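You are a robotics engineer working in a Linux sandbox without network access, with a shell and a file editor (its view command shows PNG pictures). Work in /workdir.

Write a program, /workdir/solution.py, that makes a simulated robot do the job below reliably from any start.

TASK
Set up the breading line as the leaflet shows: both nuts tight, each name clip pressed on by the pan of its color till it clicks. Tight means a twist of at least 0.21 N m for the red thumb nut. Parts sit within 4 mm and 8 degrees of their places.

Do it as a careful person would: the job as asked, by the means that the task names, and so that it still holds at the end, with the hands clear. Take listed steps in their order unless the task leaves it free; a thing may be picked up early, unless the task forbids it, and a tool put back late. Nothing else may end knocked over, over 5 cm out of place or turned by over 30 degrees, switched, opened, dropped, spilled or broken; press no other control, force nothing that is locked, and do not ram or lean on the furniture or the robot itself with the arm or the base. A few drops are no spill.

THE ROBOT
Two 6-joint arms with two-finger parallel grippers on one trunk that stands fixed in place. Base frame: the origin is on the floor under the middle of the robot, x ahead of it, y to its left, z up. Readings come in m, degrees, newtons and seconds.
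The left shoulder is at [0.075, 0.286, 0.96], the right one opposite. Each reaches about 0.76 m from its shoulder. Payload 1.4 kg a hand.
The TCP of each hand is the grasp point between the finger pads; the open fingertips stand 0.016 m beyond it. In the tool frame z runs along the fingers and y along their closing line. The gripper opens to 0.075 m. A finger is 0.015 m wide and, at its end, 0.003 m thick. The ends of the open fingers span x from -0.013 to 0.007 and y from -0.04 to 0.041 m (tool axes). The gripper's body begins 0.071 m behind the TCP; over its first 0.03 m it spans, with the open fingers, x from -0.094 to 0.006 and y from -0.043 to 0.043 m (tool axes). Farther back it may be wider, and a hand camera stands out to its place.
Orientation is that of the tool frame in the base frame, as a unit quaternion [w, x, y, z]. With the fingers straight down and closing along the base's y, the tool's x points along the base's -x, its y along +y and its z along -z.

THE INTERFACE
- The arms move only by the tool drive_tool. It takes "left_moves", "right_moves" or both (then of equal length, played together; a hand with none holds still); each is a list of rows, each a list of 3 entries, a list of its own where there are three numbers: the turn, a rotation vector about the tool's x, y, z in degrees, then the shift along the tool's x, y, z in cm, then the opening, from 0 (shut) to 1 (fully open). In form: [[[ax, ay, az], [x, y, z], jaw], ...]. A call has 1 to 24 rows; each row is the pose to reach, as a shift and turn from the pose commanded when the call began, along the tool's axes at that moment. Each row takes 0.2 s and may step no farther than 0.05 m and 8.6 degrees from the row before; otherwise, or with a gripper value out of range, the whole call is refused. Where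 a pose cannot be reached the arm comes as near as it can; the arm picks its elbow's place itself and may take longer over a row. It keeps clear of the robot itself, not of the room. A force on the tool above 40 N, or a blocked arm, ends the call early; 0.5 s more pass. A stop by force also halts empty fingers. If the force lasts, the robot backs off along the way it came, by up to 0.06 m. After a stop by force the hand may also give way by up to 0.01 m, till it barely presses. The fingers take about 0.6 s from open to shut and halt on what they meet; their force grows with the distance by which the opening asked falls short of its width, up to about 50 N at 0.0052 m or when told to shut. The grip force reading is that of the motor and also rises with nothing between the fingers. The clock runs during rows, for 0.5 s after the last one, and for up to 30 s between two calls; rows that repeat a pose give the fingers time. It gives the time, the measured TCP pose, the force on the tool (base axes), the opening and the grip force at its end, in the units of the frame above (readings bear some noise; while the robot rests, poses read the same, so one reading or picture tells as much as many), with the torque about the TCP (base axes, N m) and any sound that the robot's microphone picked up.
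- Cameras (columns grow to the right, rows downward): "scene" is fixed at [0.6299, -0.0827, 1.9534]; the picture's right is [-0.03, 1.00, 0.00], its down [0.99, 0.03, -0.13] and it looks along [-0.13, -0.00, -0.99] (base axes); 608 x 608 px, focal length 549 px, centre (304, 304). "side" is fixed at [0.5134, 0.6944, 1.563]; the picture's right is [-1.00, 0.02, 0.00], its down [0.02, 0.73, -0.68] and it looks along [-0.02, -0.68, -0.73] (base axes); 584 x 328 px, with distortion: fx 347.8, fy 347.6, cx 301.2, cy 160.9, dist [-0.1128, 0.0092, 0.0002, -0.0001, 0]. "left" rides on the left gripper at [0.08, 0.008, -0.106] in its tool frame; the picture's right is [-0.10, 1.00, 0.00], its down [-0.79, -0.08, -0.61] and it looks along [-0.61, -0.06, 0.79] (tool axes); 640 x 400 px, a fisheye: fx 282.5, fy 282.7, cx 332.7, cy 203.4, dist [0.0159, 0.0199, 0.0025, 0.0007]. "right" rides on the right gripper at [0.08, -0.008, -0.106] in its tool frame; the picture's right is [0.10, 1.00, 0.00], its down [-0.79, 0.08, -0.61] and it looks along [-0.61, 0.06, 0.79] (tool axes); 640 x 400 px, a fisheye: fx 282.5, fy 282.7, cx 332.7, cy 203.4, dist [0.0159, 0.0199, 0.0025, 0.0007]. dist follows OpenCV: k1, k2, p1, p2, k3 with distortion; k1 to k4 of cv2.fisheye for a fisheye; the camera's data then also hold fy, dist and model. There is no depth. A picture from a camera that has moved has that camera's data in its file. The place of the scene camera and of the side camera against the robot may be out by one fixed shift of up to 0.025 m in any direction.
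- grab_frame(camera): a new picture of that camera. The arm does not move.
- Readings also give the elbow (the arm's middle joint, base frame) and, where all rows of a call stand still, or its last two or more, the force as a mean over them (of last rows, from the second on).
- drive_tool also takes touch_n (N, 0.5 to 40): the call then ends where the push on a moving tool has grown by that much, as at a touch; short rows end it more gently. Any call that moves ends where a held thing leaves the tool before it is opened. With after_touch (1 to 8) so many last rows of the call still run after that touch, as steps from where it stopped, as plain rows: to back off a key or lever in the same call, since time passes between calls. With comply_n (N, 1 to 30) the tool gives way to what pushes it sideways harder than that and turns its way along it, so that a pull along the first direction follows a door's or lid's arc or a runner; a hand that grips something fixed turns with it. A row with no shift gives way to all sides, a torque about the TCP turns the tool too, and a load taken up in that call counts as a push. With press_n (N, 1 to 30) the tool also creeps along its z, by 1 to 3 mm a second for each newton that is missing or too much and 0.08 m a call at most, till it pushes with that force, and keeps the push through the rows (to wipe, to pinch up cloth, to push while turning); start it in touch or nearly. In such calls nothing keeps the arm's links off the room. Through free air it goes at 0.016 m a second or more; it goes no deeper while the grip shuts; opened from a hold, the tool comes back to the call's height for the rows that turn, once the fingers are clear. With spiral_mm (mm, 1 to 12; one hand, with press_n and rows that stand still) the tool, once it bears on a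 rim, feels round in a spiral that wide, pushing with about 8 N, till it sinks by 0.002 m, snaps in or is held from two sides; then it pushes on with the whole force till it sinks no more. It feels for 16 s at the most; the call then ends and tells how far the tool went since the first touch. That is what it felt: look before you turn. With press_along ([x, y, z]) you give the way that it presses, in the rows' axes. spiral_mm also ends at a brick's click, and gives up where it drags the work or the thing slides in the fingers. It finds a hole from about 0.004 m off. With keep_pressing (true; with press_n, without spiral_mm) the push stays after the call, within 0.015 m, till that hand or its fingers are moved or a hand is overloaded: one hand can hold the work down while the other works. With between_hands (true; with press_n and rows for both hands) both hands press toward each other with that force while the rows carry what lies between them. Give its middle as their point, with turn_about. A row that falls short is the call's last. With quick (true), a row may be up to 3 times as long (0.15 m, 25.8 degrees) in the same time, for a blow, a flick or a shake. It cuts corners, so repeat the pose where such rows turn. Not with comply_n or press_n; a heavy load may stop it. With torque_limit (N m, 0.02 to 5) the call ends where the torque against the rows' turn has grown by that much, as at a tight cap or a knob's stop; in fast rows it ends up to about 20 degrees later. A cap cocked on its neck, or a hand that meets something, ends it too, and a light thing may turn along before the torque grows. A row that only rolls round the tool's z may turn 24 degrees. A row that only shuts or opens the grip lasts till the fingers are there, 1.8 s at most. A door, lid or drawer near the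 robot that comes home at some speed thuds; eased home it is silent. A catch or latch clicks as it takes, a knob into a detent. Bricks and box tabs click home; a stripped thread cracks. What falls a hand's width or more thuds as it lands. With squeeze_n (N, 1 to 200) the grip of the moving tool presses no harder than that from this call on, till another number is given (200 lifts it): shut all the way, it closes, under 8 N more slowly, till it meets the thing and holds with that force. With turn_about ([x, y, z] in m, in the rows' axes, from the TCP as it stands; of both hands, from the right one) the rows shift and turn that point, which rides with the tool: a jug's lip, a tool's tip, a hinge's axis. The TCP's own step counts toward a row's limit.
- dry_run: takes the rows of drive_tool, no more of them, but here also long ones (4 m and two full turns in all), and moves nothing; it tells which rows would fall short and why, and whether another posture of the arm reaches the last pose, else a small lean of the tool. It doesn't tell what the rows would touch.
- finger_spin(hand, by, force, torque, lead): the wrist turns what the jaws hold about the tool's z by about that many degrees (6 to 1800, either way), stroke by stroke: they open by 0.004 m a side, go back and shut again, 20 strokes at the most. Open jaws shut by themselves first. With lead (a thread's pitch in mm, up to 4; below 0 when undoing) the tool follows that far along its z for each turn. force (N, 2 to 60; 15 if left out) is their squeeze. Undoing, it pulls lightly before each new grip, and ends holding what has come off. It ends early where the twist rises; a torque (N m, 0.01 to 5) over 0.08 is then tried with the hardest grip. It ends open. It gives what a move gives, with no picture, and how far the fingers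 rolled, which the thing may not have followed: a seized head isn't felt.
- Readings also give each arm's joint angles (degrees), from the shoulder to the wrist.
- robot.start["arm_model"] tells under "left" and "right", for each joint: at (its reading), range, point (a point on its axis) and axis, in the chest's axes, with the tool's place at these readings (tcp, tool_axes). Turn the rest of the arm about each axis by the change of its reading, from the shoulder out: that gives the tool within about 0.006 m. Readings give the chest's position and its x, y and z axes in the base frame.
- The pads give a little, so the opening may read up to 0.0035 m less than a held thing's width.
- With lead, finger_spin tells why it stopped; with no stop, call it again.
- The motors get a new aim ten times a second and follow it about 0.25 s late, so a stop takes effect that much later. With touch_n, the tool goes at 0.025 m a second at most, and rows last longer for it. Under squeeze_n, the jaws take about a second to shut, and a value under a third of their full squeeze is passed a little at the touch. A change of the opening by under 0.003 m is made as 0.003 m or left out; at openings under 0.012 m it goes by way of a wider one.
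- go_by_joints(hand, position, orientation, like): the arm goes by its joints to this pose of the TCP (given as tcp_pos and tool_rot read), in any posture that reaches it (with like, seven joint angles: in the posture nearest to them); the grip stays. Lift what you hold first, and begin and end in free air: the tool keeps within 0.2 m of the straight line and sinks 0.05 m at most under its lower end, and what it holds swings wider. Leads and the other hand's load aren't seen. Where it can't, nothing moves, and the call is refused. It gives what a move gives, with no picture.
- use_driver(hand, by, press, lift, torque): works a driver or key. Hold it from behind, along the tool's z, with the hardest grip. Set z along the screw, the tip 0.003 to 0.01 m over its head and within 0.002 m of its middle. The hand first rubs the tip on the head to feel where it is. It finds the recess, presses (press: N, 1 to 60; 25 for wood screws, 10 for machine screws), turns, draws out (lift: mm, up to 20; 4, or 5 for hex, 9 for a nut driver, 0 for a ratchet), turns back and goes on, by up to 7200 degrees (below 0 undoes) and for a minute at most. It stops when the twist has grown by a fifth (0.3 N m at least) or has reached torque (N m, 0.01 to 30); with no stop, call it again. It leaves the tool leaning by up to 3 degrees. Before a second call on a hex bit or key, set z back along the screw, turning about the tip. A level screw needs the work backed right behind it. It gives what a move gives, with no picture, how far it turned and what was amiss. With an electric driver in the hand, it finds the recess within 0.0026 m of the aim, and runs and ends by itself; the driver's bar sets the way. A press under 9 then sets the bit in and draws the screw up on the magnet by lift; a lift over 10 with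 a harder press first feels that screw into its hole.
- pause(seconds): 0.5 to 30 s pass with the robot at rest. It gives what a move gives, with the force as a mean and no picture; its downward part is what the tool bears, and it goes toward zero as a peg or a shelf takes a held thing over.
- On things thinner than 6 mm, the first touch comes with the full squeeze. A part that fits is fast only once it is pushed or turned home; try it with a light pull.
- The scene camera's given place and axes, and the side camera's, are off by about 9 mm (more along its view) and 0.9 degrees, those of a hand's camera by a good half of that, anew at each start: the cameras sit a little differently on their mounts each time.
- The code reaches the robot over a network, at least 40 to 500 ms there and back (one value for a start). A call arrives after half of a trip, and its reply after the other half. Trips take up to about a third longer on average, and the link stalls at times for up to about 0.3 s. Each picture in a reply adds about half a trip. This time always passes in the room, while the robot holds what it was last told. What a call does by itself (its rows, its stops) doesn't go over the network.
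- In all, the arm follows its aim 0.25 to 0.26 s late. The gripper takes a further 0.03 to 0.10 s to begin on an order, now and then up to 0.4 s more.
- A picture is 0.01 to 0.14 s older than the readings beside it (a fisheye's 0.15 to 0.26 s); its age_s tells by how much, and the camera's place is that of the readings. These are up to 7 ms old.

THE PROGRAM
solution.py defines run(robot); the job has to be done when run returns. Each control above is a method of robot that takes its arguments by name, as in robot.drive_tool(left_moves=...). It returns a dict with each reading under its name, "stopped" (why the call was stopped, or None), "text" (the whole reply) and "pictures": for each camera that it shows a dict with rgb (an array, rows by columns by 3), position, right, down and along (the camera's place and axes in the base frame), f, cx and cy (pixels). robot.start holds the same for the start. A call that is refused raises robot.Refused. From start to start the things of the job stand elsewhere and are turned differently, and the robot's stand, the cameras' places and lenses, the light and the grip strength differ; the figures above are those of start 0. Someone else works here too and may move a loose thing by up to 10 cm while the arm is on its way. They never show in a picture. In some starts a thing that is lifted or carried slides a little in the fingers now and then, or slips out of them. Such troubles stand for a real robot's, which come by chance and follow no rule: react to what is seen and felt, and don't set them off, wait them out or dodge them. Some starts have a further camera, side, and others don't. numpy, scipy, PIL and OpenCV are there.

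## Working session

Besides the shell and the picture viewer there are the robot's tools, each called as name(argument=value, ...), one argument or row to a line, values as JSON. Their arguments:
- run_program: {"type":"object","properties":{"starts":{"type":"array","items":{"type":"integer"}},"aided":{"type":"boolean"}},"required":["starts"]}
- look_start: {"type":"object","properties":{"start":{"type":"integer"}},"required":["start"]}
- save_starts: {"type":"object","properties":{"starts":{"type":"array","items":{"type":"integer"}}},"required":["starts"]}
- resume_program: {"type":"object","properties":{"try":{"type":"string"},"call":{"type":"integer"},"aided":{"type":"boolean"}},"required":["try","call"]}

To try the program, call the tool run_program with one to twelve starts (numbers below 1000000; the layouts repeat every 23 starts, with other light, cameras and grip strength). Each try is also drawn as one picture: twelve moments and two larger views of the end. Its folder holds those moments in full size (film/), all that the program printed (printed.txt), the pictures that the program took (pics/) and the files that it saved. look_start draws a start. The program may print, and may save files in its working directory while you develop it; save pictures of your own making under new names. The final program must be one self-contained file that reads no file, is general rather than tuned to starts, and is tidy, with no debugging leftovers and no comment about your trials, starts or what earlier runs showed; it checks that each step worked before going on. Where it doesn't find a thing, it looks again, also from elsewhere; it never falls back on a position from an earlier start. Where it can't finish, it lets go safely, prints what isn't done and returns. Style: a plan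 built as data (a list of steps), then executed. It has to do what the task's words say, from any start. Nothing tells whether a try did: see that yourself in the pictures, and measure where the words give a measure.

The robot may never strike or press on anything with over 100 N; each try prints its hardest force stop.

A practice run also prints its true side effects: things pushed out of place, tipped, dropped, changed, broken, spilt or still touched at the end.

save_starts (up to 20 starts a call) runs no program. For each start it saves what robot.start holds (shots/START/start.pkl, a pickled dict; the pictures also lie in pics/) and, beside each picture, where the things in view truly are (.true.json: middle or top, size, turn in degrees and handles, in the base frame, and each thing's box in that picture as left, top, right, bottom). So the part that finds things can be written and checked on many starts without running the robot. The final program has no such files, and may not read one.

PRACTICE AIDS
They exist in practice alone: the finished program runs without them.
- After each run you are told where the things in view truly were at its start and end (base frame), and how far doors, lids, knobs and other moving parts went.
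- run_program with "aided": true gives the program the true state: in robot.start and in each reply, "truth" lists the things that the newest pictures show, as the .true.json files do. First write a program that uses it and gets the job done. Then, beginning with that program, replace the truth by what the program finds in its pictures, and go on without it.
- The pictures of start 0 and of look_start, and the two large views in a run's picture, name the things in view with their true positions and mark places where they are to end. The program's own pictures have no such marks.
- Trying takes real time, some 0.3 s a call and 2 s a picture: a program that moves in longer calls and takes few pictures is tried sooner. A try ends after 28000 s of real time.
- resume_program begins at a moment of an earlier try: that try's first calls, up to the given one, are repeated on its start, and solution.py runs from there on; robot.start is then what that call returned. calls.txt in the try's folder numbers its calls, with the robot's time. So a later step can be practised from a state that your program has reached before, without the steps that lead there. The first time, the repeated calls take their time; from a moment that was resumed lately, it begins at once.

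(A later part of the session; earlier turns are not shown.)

```bash
cd /workdir && cat src/g_parts.py src/h_find.py
```

```text
# ---------------------------------------------------------------- the parts (mm, from the middle of the foot)

DECK = 56
WINDOWS = (-105, 0, 105)
STUD_X, STUD_Y, STUD_TOP = 110, 98, 76
RIB_Y = -98
CUP_HOLE = (190, 31)


def frame_shape():
    deck = (DECK - 3, DECK)
    cuts = [-165] + [x + side * 45.5 for x in WINDOWS for side in (-1, 1)] + [220]
    boxes = [(-165, 220, -115, -73, *deck), (-165, 220, 73, 120, *deck), (-165, 220, -115, 120, 0, 3)]
    boxes += [(x0, x1, -74, 74, *deck) for x0, x1 in zip(cuts[::2], cuts[1::2])]
    boxes += [(x, x + 3, -115, 120, 1, DECK - 1) for x in (-165, 217)]
    boxes += [(x - 15, x + 15, RIB_Y - 4, RIB_Y + 4, DECK - 1, DECK + 6) for x in WINDOWS]
    studs = [(x, STUD_Y, 3, DECK, STUD_TOP) for x in (-STUD_X, STUD_X)]
    return Shape(boxes, studs, [ring(*CUP_HOLE, DECK, 21.5)], spacing=4)


def guard_shape():
    holes = [ring(x, 0, 5, 4.5, 12) for x in (-STUD_X, STUD_X)]
    return Shape([(-140, 140, -15.5, 19.5, 0, 5), (-85, 85, 4.5, 8, 1, 75)], lines=holes, spacing=3)


def pan_shape():
    rims = [[(x * 50.5, y * 78, z) for x, y in ((-1, -1), (1, -1), (1, 1), (-1, 1), (-1, -1))] for z in (48, 50)]
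    blocks = [(-38.5, 38.5, -65, 65, 0, 2)]
    for side in (-1, 1):
        for inner, outer, z in ((0, 8, (48, 50)), (-1, 1, (25, 48)), (-3.5, -1.5, (0, 25))):
            blocks += [(*sorted((side * (42.5 + inner), side * (42.5 + outer))), -70 - outer, 70 + outer, *z),
                       (-42.5 - outer, 42.5 + outer, *sorted((side * (70 + inner), side * (70 + outer))), *z)]
    return Shape(lines=rims + rounded(42.5, 70, 50, 8) + rounded(38.5, 65, 0, 8), blocks=blocks, spacing=3)


def grid_shape(bars, half):
    boxes = [(x - half, x + half, -60, 60, 9, 12) for x in np.linspace(half - 33.3, 33.3 - half, bars)]
    for side in (-1, 1):
        boxes += [(-33, 33, side * 52 - 2, side * 52 + 2, 4, 9), (-2, 2, *sorted((side * 36, side * 57.5)), 9, 42)]
    return Shape(boxes, spacing=3)


def bridge_shape():
    return Shape([(-16.5, 16.5, -60, 60, 10.5, 13.5), (-16.5, -14, -60, 60, 0, 12.5),
                  (14, 16.5, -60, 60, 0, 12.5), (-2, 2, -20, 20, 12.5, 30)])


def leaflet_shape():
    sheet = [[(x * 210, y * 134, y * 265) for x, y in ((-1, 0), (1, 0), (1, 1), (-1, 1), (-1, 0))]]
    return Shape(lines=sheet, blocks=[(-210, 210, 27 * k + 27, 195, 0, 53 * k + 53) for k in range(5)], spacing=6)


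PINCH = pose((0, 0, -0.009))
PITCHES = (-25, -12, 0, 10, 20, 28, 35, 41, 46, 50, 54, 59, 65, 72)


def hand_pose(point, heading, pitch):
    """The tool's pose when its fingertips pinch at a point, close level and lean toward a heading."""
    return pose(point, rot_z(heading) @ rot_y(-pitch) @ FINGERS_DOWN) @ PINCH


class Kind:
    """What alike parts share.
    face: the rectangle (x0, x1, y0, y1) and the height that show from above.
    period: the turn in degrees that leaves the part the same, 0 for a round one.
    holds: where the fingers may pinch it (x, y, z), the heading along its faces there, its width, a cost."""

    def __init__(self, shape, face, period, holds, squeeze=200):
        self.shape, self.period, self.squeeze = shape, period, squeeze
        self.outline, self.face_height = np.reshape(face[:4], (2, 2)) * MM, face[4] * MM
        self.turns = np.array([pose(rotation=rot_z(angle)) for angle in range(0, 360, period or 15)])
        ways = [(hand_pose(np.multiply(point, MM), heading + flip, pitch), width * MM, cost + (pitch / 40) ** 2)
                for *point, heading, width, cost in holds for flip in (0, 180) for pitch in PITCHES]
        self.grasps, self.widths, self.costs = map(np.array, zip(*ways))


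FRAME = Kind(frame_shape(), (-165, 220, -115, 120, DECK), 360,
             [(x, y, DECK - 2, 90, 14, abs(x - 27) / 50) for x in (-52.5, 52.5) for y in (-52, -35, 35, 52)])
GUARD = Kind(guard_shape(), (-140, 140, -15.5, 19.5, 5), 360,
             [(x, 6.25, 62, 0, 3.5, abs(x) / 70) for x in (-70, -45, -20, 0, 20, 45, 70)])
NUT = Kind(Shape(posts=[(0, 0, 14, 0, 16)], lines=[ring(0, 0, 16, 4, 12)]), (-14, 14, -14, 14, 14), 0,
           [(0, 0, 11.5, heading, 28, 0) for heading in range(0, 180, 15)])
PAN = Kind(pan_shape(), (-50.5, 50.5, -78, 78, 50), 180,
           [(x, y, 48, 90, 8, abs(y) / 50) for x in (-46.5, 46.5) for y in (-48, -24, 0, 24, 48)]
           + [(x, y, 48, 0, 8, 0.8 + abs(x) / 50) for x in (-22, 0, 22) for y in (-74, 74)])
TABS = [(0, y, 34, heading, width, cost) for y in (-46, 46) for heading, width, cost in ((90, 4, 0), (0, 21.5, 1))]
SIFTER = Kind(grid_shape(9, 2.5), (-33, 33, -60, 60, 12), 180, TABS)
DRAINER = Kind(grid_shape(5, 1.7), (-33, 33, -60, 60, 12), 180, TABS)
BRIDGE = Kind(bridge_shape(), (-16.5, 16.5, -60, 60, 12), 180, [(0, 0, 25, 90, 4, 0), (0, 0, 25, 0, 40, 1.5)])
CLIP = Kind(Shape([(-26, 26, -10, 10, 0, 14)]), (-26, 26, -10, 10, 12), 180,
            [(0, 0, 11.5, 0, 20, 0), (0, 0, 11.5, 90, 52, 0.5)])
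CUP = Kind(Shape(posts=[(0, 0, 19.5, 0, 85)], lines=[ring(0, 0, 85, 17.5)], spacing=3), (-20, 20, -20, 20, 85), 0,
           [(0, 0, 70, heading, 39, 0) for heading in range(0, 180, 15)], 25)
LEAFLET = leaflet_shape()

# Colours against the table's, as logarithms: brightness, red over green, green over blue.
STEEL, WHITE, YELLOW, ORANGE = (0.55, 0, 0), (0.7, 0.02, 0.04), (0.3, 0.18, 0.9), (0.3, 0.5, 0.4)
RED, GREEN, BLUE, PURPLE = (0.05, 0.72, 0.08), (0.14, -0.4, 0.35), (-0.13, -0.33, -0.37), (-0.07, 0.2, -0.3)

PARTS = [("frame", FRAME, STEEL), ("white pan", PAN, WHITE), ("yellow pan", PAN, YELLOW),
         ("orange pan", PAN, ORANGE), ("guard", GUARD, STEEL), ("sifting grid", SIFTER, BLUE),
         ("draining grid", DRAINER, PURPLE), ("bridge 1", BRIDGE, GREEN), ("bridge 2", BRIDGE, GREEN),
         ("nut 1", NUT, RED), ("nut 2", NUT, RED), ("egg clip", CLIP, YELLOW), ("crumbs clip", CLIP, ORANGE),
         ("starch clip", CLIP, WHITE), ("cup", CUP, STEEL)]


# ---------------------------------------------------------------- finding parts anywhere on the table

CELL = 0.003
GROUND = np.stack(np.meshgrid(np.arange(0.17, 0.95, CELL), np.arange(-0.8, 0.8, CELL), indexing="ij"), -1)


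def outside(kind, points):
    """How far points, given in a part's own x and y, lie outside its outline."""
    if kind.period == 0:
        return length(points) - kind.outline[0, 1]
    return np.maximum(kind.outline[:, 0] - points, points - kind.outline[:, 1]).max(-1)


def likeness(tints, colour):
    """From 0 to 1, how well tints agree with a colour."""
    brightness, chroma, wanted = tints[..., 0], tints[..., 1:], np.array(colour[1:])
    if length(wanted) < 0.1:
        return np.clip(brightness / (0.6 * colour[0]) - 0.3, 0, 1) * np.exp(-(length(chroma - wanted) / 0.16) ** 2)
    along = chroma @ unit(wanted)
    across = length(chroma - along[..., None] * unit(wanted))
    return np.clip(1.6 * along / length(wanted) - 0.2, 0, 1) * np.exp(-(across / (0.3 * along.clip(0.2))) ** 2)


class Chart:
    """A picture redrawn as seen from above, to search for parts by their colour and outline."""

    def __init__(self, view, camera):
        self.view, self.camera = view, camera
        colours, shown = self.layer(TABLE)
        middle = shown & (np.abs(GROUND[..., 0] - 0.58) < 0.2) & (np.abs(GROUND[..., 1]) < 0.6)
        self.table = np.median(colours[middle], 0)

    def layer(self, height):
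        return self.view.from_above(self.camera, np.dstack([GROUND, np.full(GROUND.shape[:2], height)]))

    def tints(self, height):
        colours, shown = self.layer(height)
        red, green, blue = np.moveaxis(np.log((colours.clip(0) + 4) / (self.table + 4)), -1, 0)
        return np.dstack([(red + green + blue) / 3, red - green, green - blue]) * shown[..., None]

    def covered(self, shape, at, height):
        """Which cells of the layer at this height a part covers in the picture."""
        eye, points = self.camera[:3, 3], apply(at, shape.points)
        spots = eye[:2] + (points[:, :2] - eye[:2]) * ((eye[2] - height) / (eye[2] - points[:, 2:]))
        cells = ((spots - GROUND[0, 0]) / CELL).round().astype(np.int32)[:, ::-1]
        return cv2.fillConvexPoly(np.zeros(GROUND.shape[:2], np.uint8), cv2.convexHull(cells), 1) > 0

    def candidates(self, kind, colour, floor, others, count=4):
        """Likely poses of a part that stands at this height, the best first, each with its score."""
        height = floor + kind.face_height
        tints = self.tints(height)
        free = ~np.any([self.covered(*other, height) for other in others] + [tints[..., 0] == 0], 0)
        inner = (likeness(tints, colour) * free).astype(np.float32)
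        strange = (1 - np.exp(-(length(tints * (0.3, 1, 1)) / 0.15) ** 2)) * free
        outer = np.maximum(inner, 0.5 * strange).astype(np.float32)
        bands = [(inner, -1, 0, 1), (outer, 0.003, 0.014, -1)]
        if kind is CUP:
            glint = (tints[..., 0] * free).astype(np.float32)
            bands = [(glint, -0.004, 0.001, 2), (glint, -0.012, -0.005, -1), (glint, 0.003, 0.008, -1),
                     (strange.astype(np.float32), -1, 0.02, -1)]
        half = int(length(np.abs(kind.outline).max(1)) / CELL) + 8
        cells = np.stack(np.mgrid[-half:half + 1, -half:half + 1], -1) * CELL
        yaws = np.arange(0, max(kind.period, 1), 6 if half > 45 else 12)
        scores = np.zeros((len(yaws), *inner.shape), np.float32)
        for score, yaw in zip(scores, yaws):
            beyond = outside(kind, cells @ rot_z(yaw)[:2, :2])
            for image, low, high, weight in bands:
                band = ((beyond > low) & (beyond <= high)).astype(np.float32)
                score += cv2.filter2D(image, -1, band * (weight / band.sum()), borderType=cv2.BORDER_CONSTANT)
        best, found = scores.max(0), []
        for _ in range(count):
            cell = np.unravel_index(best.argmax(), best.shape)
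            found.append((flat_pose(*GROUND[cell], yaws[scores[:, cell[0], cell[1]].argmax()], floor), best[cell]))
            best[length(GROUND - GROUND[cell]) < 0.03] = -9
        return found

    def find(self, kind, colour, others, floor=TABLE, camera_doubt=np.zeros(6)):
        """The best fit of a part among its candidates: its pose, a mark of up to 1, and the camera's pose."""
        results, found = [], self.candidates(kind, colour, floor, others)
        for at, score in found:
            if score < found[0][1] - 0.3:
                break
            middle = pose((*kind.outline.mean(1), 0))
            for flip in range(0, kind.period or 1, 180):
                start = at @ middle @ pose(rotation=rot_z(flip)) @ inverse(middle)
                body = Body("part", kind.shape, start, spread(5, 0.3, 0.2, 5 * (kind.period > 0)))
                fit = Fit(self.view, self.camera, np.diag(camera_doubt ** 2), [body]).solve(search=True)
                results.append((body.pose, 0.7 * body.agreement + 0.3 * score, fit.camera))
        return max(results, key=lambda result: result[1])

    def find_leaflet(self, frame):
        """The leaflet, which stands somewhere behind the frame, by its outline."""
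        x, y = apply(frame, (*FRAME.outline.mean(1), 0))[:2]
        starts = itertools.product((0.19, 0.25), (-0.12, 0, 0.12), (-102, -90, -78))
        sheets = [Body("leaflet", LEAFLET, flat_pose(x + ahead, y + aside, yaw), spread(25, 1, 0.7, 4))
                  for ahead, aside, yaw in starts]
        return max(sheets, key=lambda sheet: Fit(self.view, self.camera, np.zeros((6, 6)), [sheet]).solve(True).score)
```

```bash
cd /workdir && cat src/i_world.py src/j_terrain.py src/k_choose.py src/l_handle.py
```

```text
# ---------------------------------------------------------------- what is where

SURVEYED = spread(3, 0.3, 0.2, 2)
RESTING = spread(0.25, 0.05, 0.03, 0.12)


class Part(Body):
    def __init__(self, name, kind, colour):
        super().__init__(name, kind.shape, None, SURVEYED)
        self.kind, self.colour = kind, colour
        self.holder = self.in_hand = None

    def doubt(self, deviations):
        self.cov = np.diag(deviations ** 2)


class World:
    """The parts' poses, kept up to date from the scene camera and the hands' cameras."""

    def __init__(self, robot):
        self.robot = robot
        self.parts = {name: Part(name, kind, colour) for name, kind, colour in PARTS}
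        self.frame = self.parts["frame"]
        self.scene_camera = None
        self.arms = [Arm(robot, hand) for hand in SIDE]

    def terrain(self, without=None):
        things = [(part.shape, part.pose) for part in self.parts.values() if part is not without and not part.holder]
        return Terrain(things + [(LEAFLET, self.leaflet @ pose((0, -0.04, 0)))])

    def scene_view(self):
        return View(self.robot.grab_frame(camera="scene")["pictures"]["scene"])

    def survey(self):
        """Finds all parts in the scene camera's picture, and by their sizes that camera's height."""
        view = self.scene_view()
        self.frame.pose, self.frame.mark, camera = Chart(view, view.stated).find(FRAME, STEEL, [], TABLE, spread(0, 20, 0, 0))
        chart = Chart(view, camera)
        self.leaflet = chart.find_leaflet(self.frame.pose).pose
        others = [(LEAFLET, self.leaflet)]
        for part in self.parts.values():
            if part is not self.frame:
                part.pose, part.mark, _ = chart.find(part.kind, part.colour, others)
            part.doubt(spread(8, 0.2, 0.1, 2))
            others.append((part.shape, part.pose))
        fit = Fit(view, camera, np.diag(spread(0, 6, 0.4, 0) ** 2), list(self.parts.values())).solve()
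        self.scene_camera = fit.camera
        for part in self.parts.values():
            part.doubt(SURVEYED)
        self.frame.doubt(RESTING)

    def look(self, arm, search=False):
        """Updates the arm's true pose and the parts' from a picture of the hand's camera."""
        view = arm.picture()
        mask_gripper(view, arm.mount, arm.opening)
        camera, cov, _ = arm.camera_belief()
        bodies = [part for part in self.parts.values() if part.holder in (None, arm)]
        for part in bodies:
            part.cov = part.cov + np.diag(RESTING ** 2)
            if part.holder:
                part.pose = camera @ inverse(arm.mount) @ part.in_hand
        fit = Fit(view, camera, cov, bodies).solve(search)
        arm.learn_camera(fit.camera, fit.cov[:6, :6])
        for part in bodies:
            if part.holder:
                part.in_hand = inverse(arm.tool) @ part.pose
        return fit
# ---------------------------------------------------------------- keeping the hand clear

MARGINS = (1, 2, 3, 5, 7, 10, 14, 20)
TERRAIN_ORIGIN, TERRAIN_SIZE = np.array([-0.1, -0.95]), (1200, 1900)


class Terrain:
    """The height of what stands on the table, in cells of 1 mm, grown sideways by each of the margins."""

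    def __init__(self, things):
        tops = []
        for shape, at in things:
            solids = [list(itertools.product(*box)) for box in np.stack([shape.low, shape.high], -1)]
            solids += [np.vstack([ring(x, y, z, radius) for z in ends]) for x, y, radius, *ends in shape.posts]
            tops += [apply(at, corners) for corners in solids]
        heights = np.full(TERRAIN_SIZE, TABLE, np.float32)
        for corners in sorted(tops, key=lambda corners: corners[:, 2].max()):
            cells = ((corners[:, :2] - TERRAIN_ORIGIN) / MM).round().astype(np.int32)[:, ::-1]
            cv2.fillConvexPoly(heights, cv2.convexHull(cells), float(corners[:, 2].max()))
        self.layers = []
        for step in np.diff((0, *MARGINS)):
            heights = cv2.dilate(heights, cv2.getStructuringElement(cv2.MORPH_ELLIPSE, (2 * step + 1,) * 2))
            self.layers.append(heights)
        self.layers = np.array(self.layers)

    def headroom(self, poses, cloud, extra=0):
        """For each pose, how high a cloud stays over the terrain, with its margins so many levels wider."""
        points, levels = cloud
        points = points @ np.swapaxes(poses[..., :3, :3], -1, -2) + poses[..., None, :3, 3]
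        cells = ((points[..., :2] - TERRAIN_ORIGIN) / MM + 0.5).astype(int).clip(0, np.subtract(TERRAIN_SIZE, 1))
        ground = self.layers[np.minimum(levels + extra, len(MARGINS) - 1), cells[..., 0], cells[..., 1]]
        return (points[..., 2] - ground - levels * MM).min(-1)


def hand_cloud(opening, mount):
    """Points on the gripper and its camera, with the level of margin that each needs."""
    boxes = [[(x - 12, x + 12) for x in mount[:3, 3] / MM], CAMERA_STALK]
    pieces = list(gripper_pieces(opening)) + [np.array(list(itertools.product(*box))) * MM for box in boxes]
    points = np.vstack([fill(corners, count) for corners, count in zip(pieces, (6, 4, 4, 3) * 2 + (7, 4, 3, 4))])
    points = points[np.unique((points / 0.003).round(), axis=0, return_index=True)[1]]
    return points, np.digitize(-points[:, 2], np.array([0, 15, 35, 55]) * MM)
# ---------------------------------------------------------------- choosing arms and grasps

FINGER_ROOM, RELEASE_ROOM = 0.012, 0.007


def reach_cost(arm, tools):
    """How awkward it is for the arm to come down to each of the poses; infinite where it cannot."""
    cost = 0
    for height in (0, 0.04):
        joints, spare = arm.joints_for(tools + np.outer((0, 0, height, 0), (0, 0, 0, 1)))
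        room = np.minimum(joints - JOINT_RANGE[:, 0], JOINT_RANGE[:, 1] - joints).min(-1)
        cost = cost + np.where((spare > 0.004) & (room > 5), np.exp(1 - spare / 0.012) + np.exp(1 - room / 8), np.inf)
    return cost


def clearance_cost(arm, terrain, tools, openings):
    """How tight it is around the gripper at each of the poses; infinite where it would touch."""
    cost = np.full(len(tools), np.inf)
    for opening in set(openings):
        cloud, clear = hand_cloud(opening, arm.mount), np.flatnonzero(openings == opening)
        for extra, price in enumerate((3, 1.2, 0.4, 0)):
            clear = clear[terrain.headroom(tools[clear], cloud, extra) > 0.5 * MM]
            cost[clear] = price
    return cost


def grasp_costs(arm, kind, at, terrain, room, worth=True):
    """The cost of each of a kind's grasps on a part at this pose."""
    tools = at @ kind.grasps
    cost = reach_cost(arm, tools)
    usable = np.isfinite(cost) & worth
    cost[~usable] = np.inf
    cost[usable] += clearance_cost(arm, terrain, tools[usable], kind.widths[usable] + room)
    return cost
# ---------------------------------------------------------------- carrying parts

def cloud_of(arm):
    """The cloud of the hand with what it holds."""
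    points, levels = hand_cloud(max(arm.opening, arm.jaw), arm.mount)
    if arm.load:
        held = apply(arm.load.in_hand, arm.load.shape.points[::2])
        points, levels = np.vstack([points, held]), np.r_[levels, np.zeros(len(held), int)]
    return points, levels


def travel(world, arm, goal):
    """Goes to a true pose by the lowest way that is clear."""
    terrain, cloud, start = world.terrain(), cloud_of(arm), arm.tool
    for level in min(start[2, 3], goal[2, 3]) + np.arange(0, 0.25, 0.015):
        up, down = (arm.straight(end, raised(end, max(level - end[2, 3], 0)), 0.025) for end in (start, goal))
        across = evenly(up[-1], down[-1])
        tools = np.array([arm.tool_at(joints) for joints in np.linspace(up[-1], down[-1], 3 * len(across))])
        if terrain.headroom(tools, cloud, 4).min() > 0.012:
            break
    arm.follow(np.vstack([up[1:-1], across, down[::-1][1:]]))


def height_to_clear(world, arm, tool, extra):
    """How far the hand has to be over a pose to be clear of everything there."""
    return max(0.0, -world.terrain().headroom(tool, cloud_of(arm), extra))


def park(world, arm):
    if np.abs(arm.joints - PARKED).max() > 10:
        travel(world, arm, arm.tool_at(PARKED))


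def take_turn(world, arm):
    """Has the other arm make room."""
    for other in world.arms:
        if other is not arm:
            park(world, other)


def close_in(world, arm, part, goal, heights):
    """Comes down on goal(), a pose that follows from what each new picture shows."""
    for height in heights:
        arm.settle(raised(goal(), height))
        world.look(arm)


def reach_for(world, arm, part, grasp, width):
    """Brings the open fingers round a part."""
    take_turn(world, arm)
    arm.jaw = min(width + FINGER_ROOM, FULL_OPENING)
    planned = part.pose @ grasp
    height = height_to_clear(world, arm, planned, 5)
    travel(world, arm, raised(planned, height + 0.02))
    world.look(arm, search=True)
    close_in(world, arm, part, lambda: part.pose @ grasp, (height + 0.002, 0))
    arm.settle(part.pose @ grasp)


def pick(world, arm, part, index):
    kind = part.kind
    reach_for(world, arm, part, kind.grasps[index], kind.widths[index])
    arm.grip(0, squeeze_n=kind.squeeze)
    arm.load, part.holder, part.carrier = part, arm, "camera"
    part.in_hand = inverse(arm.tool) @ part.pose
    part.doubt(spread(2, 1.5, 2, 3))
    arm.empty_bias = arm.bias
    arm.line(raised(arm.tool, 0.02))
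    world.look(arm, search=True)


def let_go(world, arm, room=RELEASE_ROOM):
    part = arm.load
    part.pose = arm.tool @ part.in_hand
    arm.grip(max(arm.opening + room + 0.002, 0.013))
    arm.load = part.holder = part.carrier = None
    arm.bias = arm.empty_bias
    part.doubt(spread(2, 2, 1, 2))
```

```bash
cd /workdir && cat dev/wrap.py dev/mk.py dev/e4.py dev/offline.py dev/fits.py dev/env.py
```

```text
import pickle as _pk, time as _t, base64 as _b, zlib as _z, traceback as _tb, os as _os, sys as _sys
class Rec:
    def __init__(s,robot): s.r=robot; s.start=robot.start; s.Refused=robot.Refused; s.log=[]; s.n=globals().get('CALL0',0); s.truth=None
    def __getattr__(s,n):
        f=getattr(s.r,n)
        def g(**k):
            d=f(**k); s.n+=1
            if d.get('truth'): s.truth=d['truth']
            if n!='grab_frame':
                if d.get('stopped'): print('  STOP',s.n,d['stopped'])
                snd=[l for l in d['text'].split('\n') if 'sound' in l.lower() or 'heard' in l.lower()]
                if snd: print('  SND',s.n,snd)
            s.log.append((n,k,d)); return d
        return g
    def note(s,*a): s.log.append(('note',a,None))
    def save(s): _pk.dump((s.start,s.log),open('log.pkl','wb'))
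np.set_printoptions(suppress=True,precision=1,linewidth=200)
def g6(v): return np.r_[v[:3]/MM,v[3:]/DEG]
def ori(yaw=0,pitch=0): return rot_z(yaw)@rot_y(-pitch)@FINGERS_DOWN
def _draw(fit,sc=2):
    im=cv2.resize((255*(fit.view.rgb/255.)**.8).astype('u1'),None,fx=sc,fy=sc,interpolation=cv2.INTER_CUBIC)
    if len(fit.owner)>=10:
        for p,m in zip(fit.linearise(fit.state)[0],fit.match):
            cv2.circle(im,tuple(int(v) for v in ((p+.5)*sc-.5)*8),5,(0,255,0) if m>0.3 else (255,0,255),-1,cv2.LINE_AA,3)
    return im[::-1,::-1,::-1].copy() if fit.view.fisheye else im[...,::-1]
def _state(world):
    return dict(parts={n:{k:(v.hand if k=='holder' and v else v) for k,v in vars(p).items() if k not in('shape','kind')} for n,p in world.parts.items()},
        arms={a.hand:{k:(v.name if k=='load' and v else v) for k,v in vars(a).items() if k not in('robot','reply')} for a in world.arms},
        world={k:v for k,v in vars(world).items() if k not in('robot','parts','frame','arms')})
def _restore(world,st):
    arms={a.hand:a for a in world.arms}; vars(world).update(st['world'])
    for n,d in st['parts'].items():
        p=world.parts[n]; vars(p).update(d); p.holder=arms.get(p.holder)
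    for h,d in st['arms'].items():
        a=arms[h]; vars(a).update(d); a.load=world.parts.get(a.load)
STATES={}; LOOKS=[]; VERBOSE=False; FOCUS=[None]
def mark(world,name):
    STATES[name]=(world.robot.n,_pk.dumps(_state(world))); print('MARK',name,world.robot.n,flush=True)
_look=World.look
def _look2(self,arm,*a,**k):
    before=_pk.dumps(_state(self)); fit=_look(self,arm,*a,**k); n=self.robot.n
    LOOKS.append((n,arm.hand,before,_pk.dumps(_state(self))))
    _os.makedirs('fit',exist_ok=True); cv2.imwrite(f'fit/{n:04d}.jpg',_draw(fit))
    if VERBOSE:
        f=arm.load or FOCUS[0]
        print('  look',n,g6(gap(fit.camera,fit.starts[0])),'frame %.2f/%d'%(self.frame.agreement,self.frame.seen),f and '%s %.2f/%d'%(f.name,f.agreement,f.seen))
    return fit
World.look=_look2
def guarded(robot,body):
    robot=Rec(robot)
    if 'RESUME' in globals():
        pic=dict(rgb=np.zeros((8,8,3),'u1'),right=EX,down=EY,along=EZ,position=EX,f=1,cx=0,cy=0); robot.start=dict(robot.start,pictures=dict(left=pic,right=pic))
        for h in SIDE:
            for k,v in(('_tool_rot',[1,0,0,0]),('_tcp_pos',[.3,0,1]),('_opening',0)): robot.start.setdefault(h+k,v)
    world=World(robot)
    if 'RESUME' in globals(): _restore(world,_pk.loads(_z.decompress(_b.b64decode(RESUME))))
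    try: body(world)
    except Exception: print(_tb.format_exc()[-1200:])
    robot.save(); _pk.dump((STATES,LOOKS),open('states.pkl','wb'))
_follow=Arm.follow
def _follow2(self,path,*a,**k):
    q,b,w=self.joints,self.bias,self.band
    try: _follow(self,path,*a,**k)
    finally: self.robot.note('follow',self.hand,self.robot.n,q,np.array(path)[-1],self.joints,b,w,k.get('free',True))
Arm.follow=_follow2
# usage: mk.py script [try mark]
import sys,glob,pickle,base64,zlib
src=''.join(open(f).read() for f in sorted(glob.glob('/workdir/src/*.py')))
extra=''
if len(sys.argv)>2:
    d=glob.glob(f'/workdir/runs/{sys.argv[2]}*')[0]; n,st=pickle.load(open(d+'/states.pkl','rb'))[0][sys.argv[3]]
    extra=f"CALL0={n}\nRESUME={base64.b64encode(zlib.compress(st))!r}\n"; print('resume',d.split('/')[-1],'call',n)
open('/workdir/solution.py','w').write(src+'\n'+extra+open('/workdir/dev/wrap.py').read()+open(sys.argv[1]).read())
compile(open('/workdir/solution.py').read(),'s','exec')
VERBOSE=True
def wake(world):
    for a in world.arms:
        s=SIDE[a.hand]; a.resync()
        a.swing(a.joints_for(pose((0.45,0.32*s,1.12),ori(-5*s,72)))[0])
        a.mount,ag=a.find_mount(); a.swing(PARKED)
    world.survey()
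    for a in world.arms:
        s=SIDE[a.hand]
        for p,y,t in(((0.38,0.3,1.0),0,0),((0.42,0.1,0.97),-80,10)):
            a.swing(a.joints_for(pose(np.multiply(p,(1,s,1)),ori(y*s,t)))[0]); world.look(a,True)
        a.swing(PARKED)
def body(world):
    wake(world); mark(world,'awake')
    g=world.parts['guard']; F=world.frame; FOCUS[0]=g
    if abs(wrap(yaw_of(g.pose)+91))>90: print('flip'); g.pose=g.pose@pose((0,0.004,0),rot_z(180))
    arm=world.arms[0]; T=world.terrain(); seat=lambda h,lean:F.pose@pose((0,0.098,0.056+h),rot_x(lean))
    for lean in(0,10,20,22,25):
        c=grasp_costs(arm,GUARD,g.pose,T,FINGER_ROOM)+GUARD.costs+reach_cost(arm,seat(0.02,lean)@GUARD.grasps)
        print(lean,c.min())
        if c.min()<4: break
    assert c.min()<6
    i=c.argmin(); print(GUARD.grasps[i])
    pick(world,arm,g,i); print('opening',arm.opening,g6(gap(inverse(g.in_hand),GUARD.grasps[i])))
    mark(world,'guard held')
    goal=lambda h:seat(h,lean)@inverse(g.in_hand)
    travel(world,arm,goal(0.05)); world.look(arm,True)
    for h in(0.04,0.03,0.03):
        arm.settle(goal(h)); world.look(arm); print('miss',g6(gap(g.pose,seat(h,lean))),arm.bias)
    mark(world,'guard over')
def run(robot): guarded(robot,body)
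exec(open('/workdir/dev/env.py').read())
LEAF=pickle.load(open('/workdir/leaf.pkl','rb'))
def truth_world(s):
    st=load(s); R=Fake(st); W=World(R); th=truth(s)
    for p in W.parts.values():
        o=[o for o in th if o['name']==tname(p.name)][0]; th.remove(o); p.pose=true_pose(o)
    W.leaflet=LEAF[s%23]
    return W
def _restore(world,st):
    arms={a.hand:a for a in world.arms}; vars(world).update(st['world'])
    for n,d in st['parts'].items():
        p=world.parts[n]; vars(p).update(d); p.holder=arms.get(p.holder)
    for h,d in st['arms'].items():
        a=arms[h]; vars(a).update(d); a.load=world.parts.get(a.load)
def rundir(t): return glob.glob(f'/workdir/runs/{t}*')[0]
def state_world(t,mark):
    d=rundir(t); S,L=pickle.load(open(d+'/states.pkl','rb')); st=pickle.load(open(d+'/log.pkl','rb'))[0]
    W=World(Fake(load(0))); _restore(W,pickle.loads(S[mark][1] if isinstance(mark,str) else [l for l in L if l[0]==abs(mark)][0][3 if mark>0 else 2])); return W
def pictures(t,n0=None):
    d=rundir(t); st,log=pickle.load(open(d+'/log.pkl','rb')); total=len(open(d+'/calls.txt').read().strip().split('\n')); n=total-sum(l[0]!='note' for l in log); P={}
    for name,k,r in log:
        if name=='note': continue
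        n+=1
        if name=='grab_frame': P[n]=list(r['pictures'].values())[0]
    return P
# usage: fits.py try ncols crop(x0,y0,x1,y1 or -) scale n n n ...
import sys,glob,cv2,numpy as np
d=glob.glob(f'/workdir/runs/{sys.argv[1]}*')[0]; nc=int(sys.argv[2]); sc=float(sys.argv[4]); ims=[]
fs=sorted(glob.glob(d+'/fit/*.jpg')); num=lambda f:int(f[-8:-4])
sel=[]
for a in sys.argv[5:]:
    lo,hi=(a.split('-')+[a])[:2]; sel+=[f for f in fs if int(lo)<=num(f)<=int(hi)]
for f in sel:
    im=cv2.imread(f)
    if sys.argv[3]!='-': x0,y0,x1,y1=map(int,sys.argv[3].split(',')); im=im[y0:y1,x0:x1]
    im=cv2.resize(im,None,fx=sc,fy=sc,interpolation=cv2.INTER_AREA if sc<1 else cv2.INTER_CUBIC); cv2.putText(im,str(num(f)),(4,18),0,.6,(0,255,255),2); ims.append(im)
while len(ims)%nc: ims.append(np.zeros_like(ims[0]))
cv2.imwrite('/workdir/v/a.png',np.vstack([np.hstack(ims[i:i+nc]) for i in range(0,len(ims),nc)]))
import pickle,json,glob,sys,time,os
for _f in [f[9:] for f in sorted(glob.glob('/workdir/src/*.py'))]+['dev/models.py']: exec(compile(open('/workdir/'+_f).read(),_f,'exec'))
np.set_printoptions(suppress=True,precision=2,linewidth=220)
def load(s): return pickle.load(open(f'/workdir/shots/{s}/start.pkl','rb'))
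def truth(s):
    out={}
    for c in ('scene','side','left','right'):
        try: t=json.load(open(f'/workdir/shots/{s}/pics/000_{c}.true.json'))['things']
        except FileNotFoundError: continue
        for o in t: out[(o['name'],tuple(o['centre']))]=o
    return [o for o in out.values() if o['name'] in KIND]
def toolpose(d,h):
    q=d[h+'_tool_rot']; return pose(d[h+'_tcp_pos'],Rotation.from_quat([q[1],q[2],q[3],q[0]]).as_matrix())
def g6(v): return np.r_[v[:3]/MM,v[3:]/DEG]
def draw(fit,sc=2,rot=True,gamma=0.8):
    im=cv2.resize((255*(fit.view.rgb/255.)**gamma).astype('u1'),None,fx=sc,fy=sc,interpolation=cv2.INTER_CUBIC)
    if len(fit.owner)>=10:
        px=fit.linearise(fit.state)[0]
        for p,m in zip(px,getattr(fit,'match',np.zeros(len(px)))):
            cv2.circle(im,tuple(int(v) for v in ((p+.5)*sc-.5)*8),6,(0,255,0) if m>0.3 else (255,0,255),-1,cv2.LINE_AA,3)
    return im[::-1,::-1].copy() if rot and fit.view.fisheye else im
def sheet(ims,nc,out='/workdir/v/a.png'):
    h=max(i.shape[0] for i in ims);w=max(i.shape[1] for i in ims)
    ims=[cv2.copyMakeBorder(i,0,h-i.shape[0],0,w-i.shape[1],0) for i in ims]
    while len(ims)%nc: ims.append(np.zeros_like(ims[0]))
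    cv2.imwrite(out,np.vstack([np.hstack(ims[i:i+nc]) for i in range(0,len(ims),nc)])[...,::-1])
def rough_mask(view,tool,opening):
    cam=inverse(view.stated)@tool
    g=opening/2/MM
    hulls=[[(x,s*(g+y),z) for x,y,z in[(8,-2,20),(-14,-2,20),(8,5,20),(-14,5,20),(10,-3,-70),(-90,-3,-70),(10,32,-60),(-90,32,-60)]] for s in(-1,1)]
    hulls+=[[(x,y,z) for x in(-100,10) for y in(-62,62) for z in(-66,-160)]]
    for h in hulls:
        h=np.array(h)*MM; t=np.linspace(0,1,7)[:,None,None,None]
        P=(h[:,None]*t+h[None]*(1-t)).reshape(-1,3)
        cv2.fillConvexPoly(view.usable,cv2.convexHull(view.project(apply(cam,P)).astype('i4')),0)
def ray(view,px):
    p=(np.asarray(px,float)-view.centre)/view.focal; r=length(p); a=r.copy() if np.ndim(r) else r
    if view.fisheye:
        for _ in range(20): a=r/np.polyval([*view.dist[3::-1],1],a**2)
        return np.r_[p/r*np.sin(a),np.cos(a)]
    return unit(np.r_[p,1])
def runlog(name): return pickle.load(open(f'/workdir/runs/{name}/log.pkl','rb'))
SH={k:build(k) for k in PAR}
def scene_fit(s,view):
    bodies=[Body(o['name'],SH[KIND[o['name']]],true_pose(o),spread(.5,.2,.1,.3)) for o in truth(s%23)]
    return Fit(view,view.stated,np.diag(spread(14,16,.6,.6)**2),bodies).solve(search=True)
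def scenes():
    for s in range(40): yield s,View(load(s)['pictures']['scene'])
    for f in sorted(glob.glob('/workdir/runs/01[23]_*')):
        st,log=runlog(os.path.basename(f)); yield int(f.split('start')[1]),View([d for n,k,d in log if n=='grab_frame' and k['camera']=='scene'][0]['pictures']['scene'])
TN={'frame':'breading frame','white pan':'white breading pan','yellow pan':'yellow breading pan','orange pan':'orange breading pan','guard':'splash guard','bridge':'drip bridge','nut':'red thumb nut','egg clip':'egg name clip','crumbs clip':'crumbs name clip','starch clip':'starch name clip','cup':'fork cup'}
def tname(n): n=n.rstrip(' 12'); return TN.get(n,n)
def true_of(part,things,to_true=np.eye(4)):
    return min([o for o in things if o['name']==tname(part.name)],key=lambda o:length(true_pose(o)[:2,3]-(to_true@part.pose)[:2,3]))
class Fake:
    def __init__(s,start): s.start=start; s.next=None
    def grab_frame(s,camera): return s.next
```

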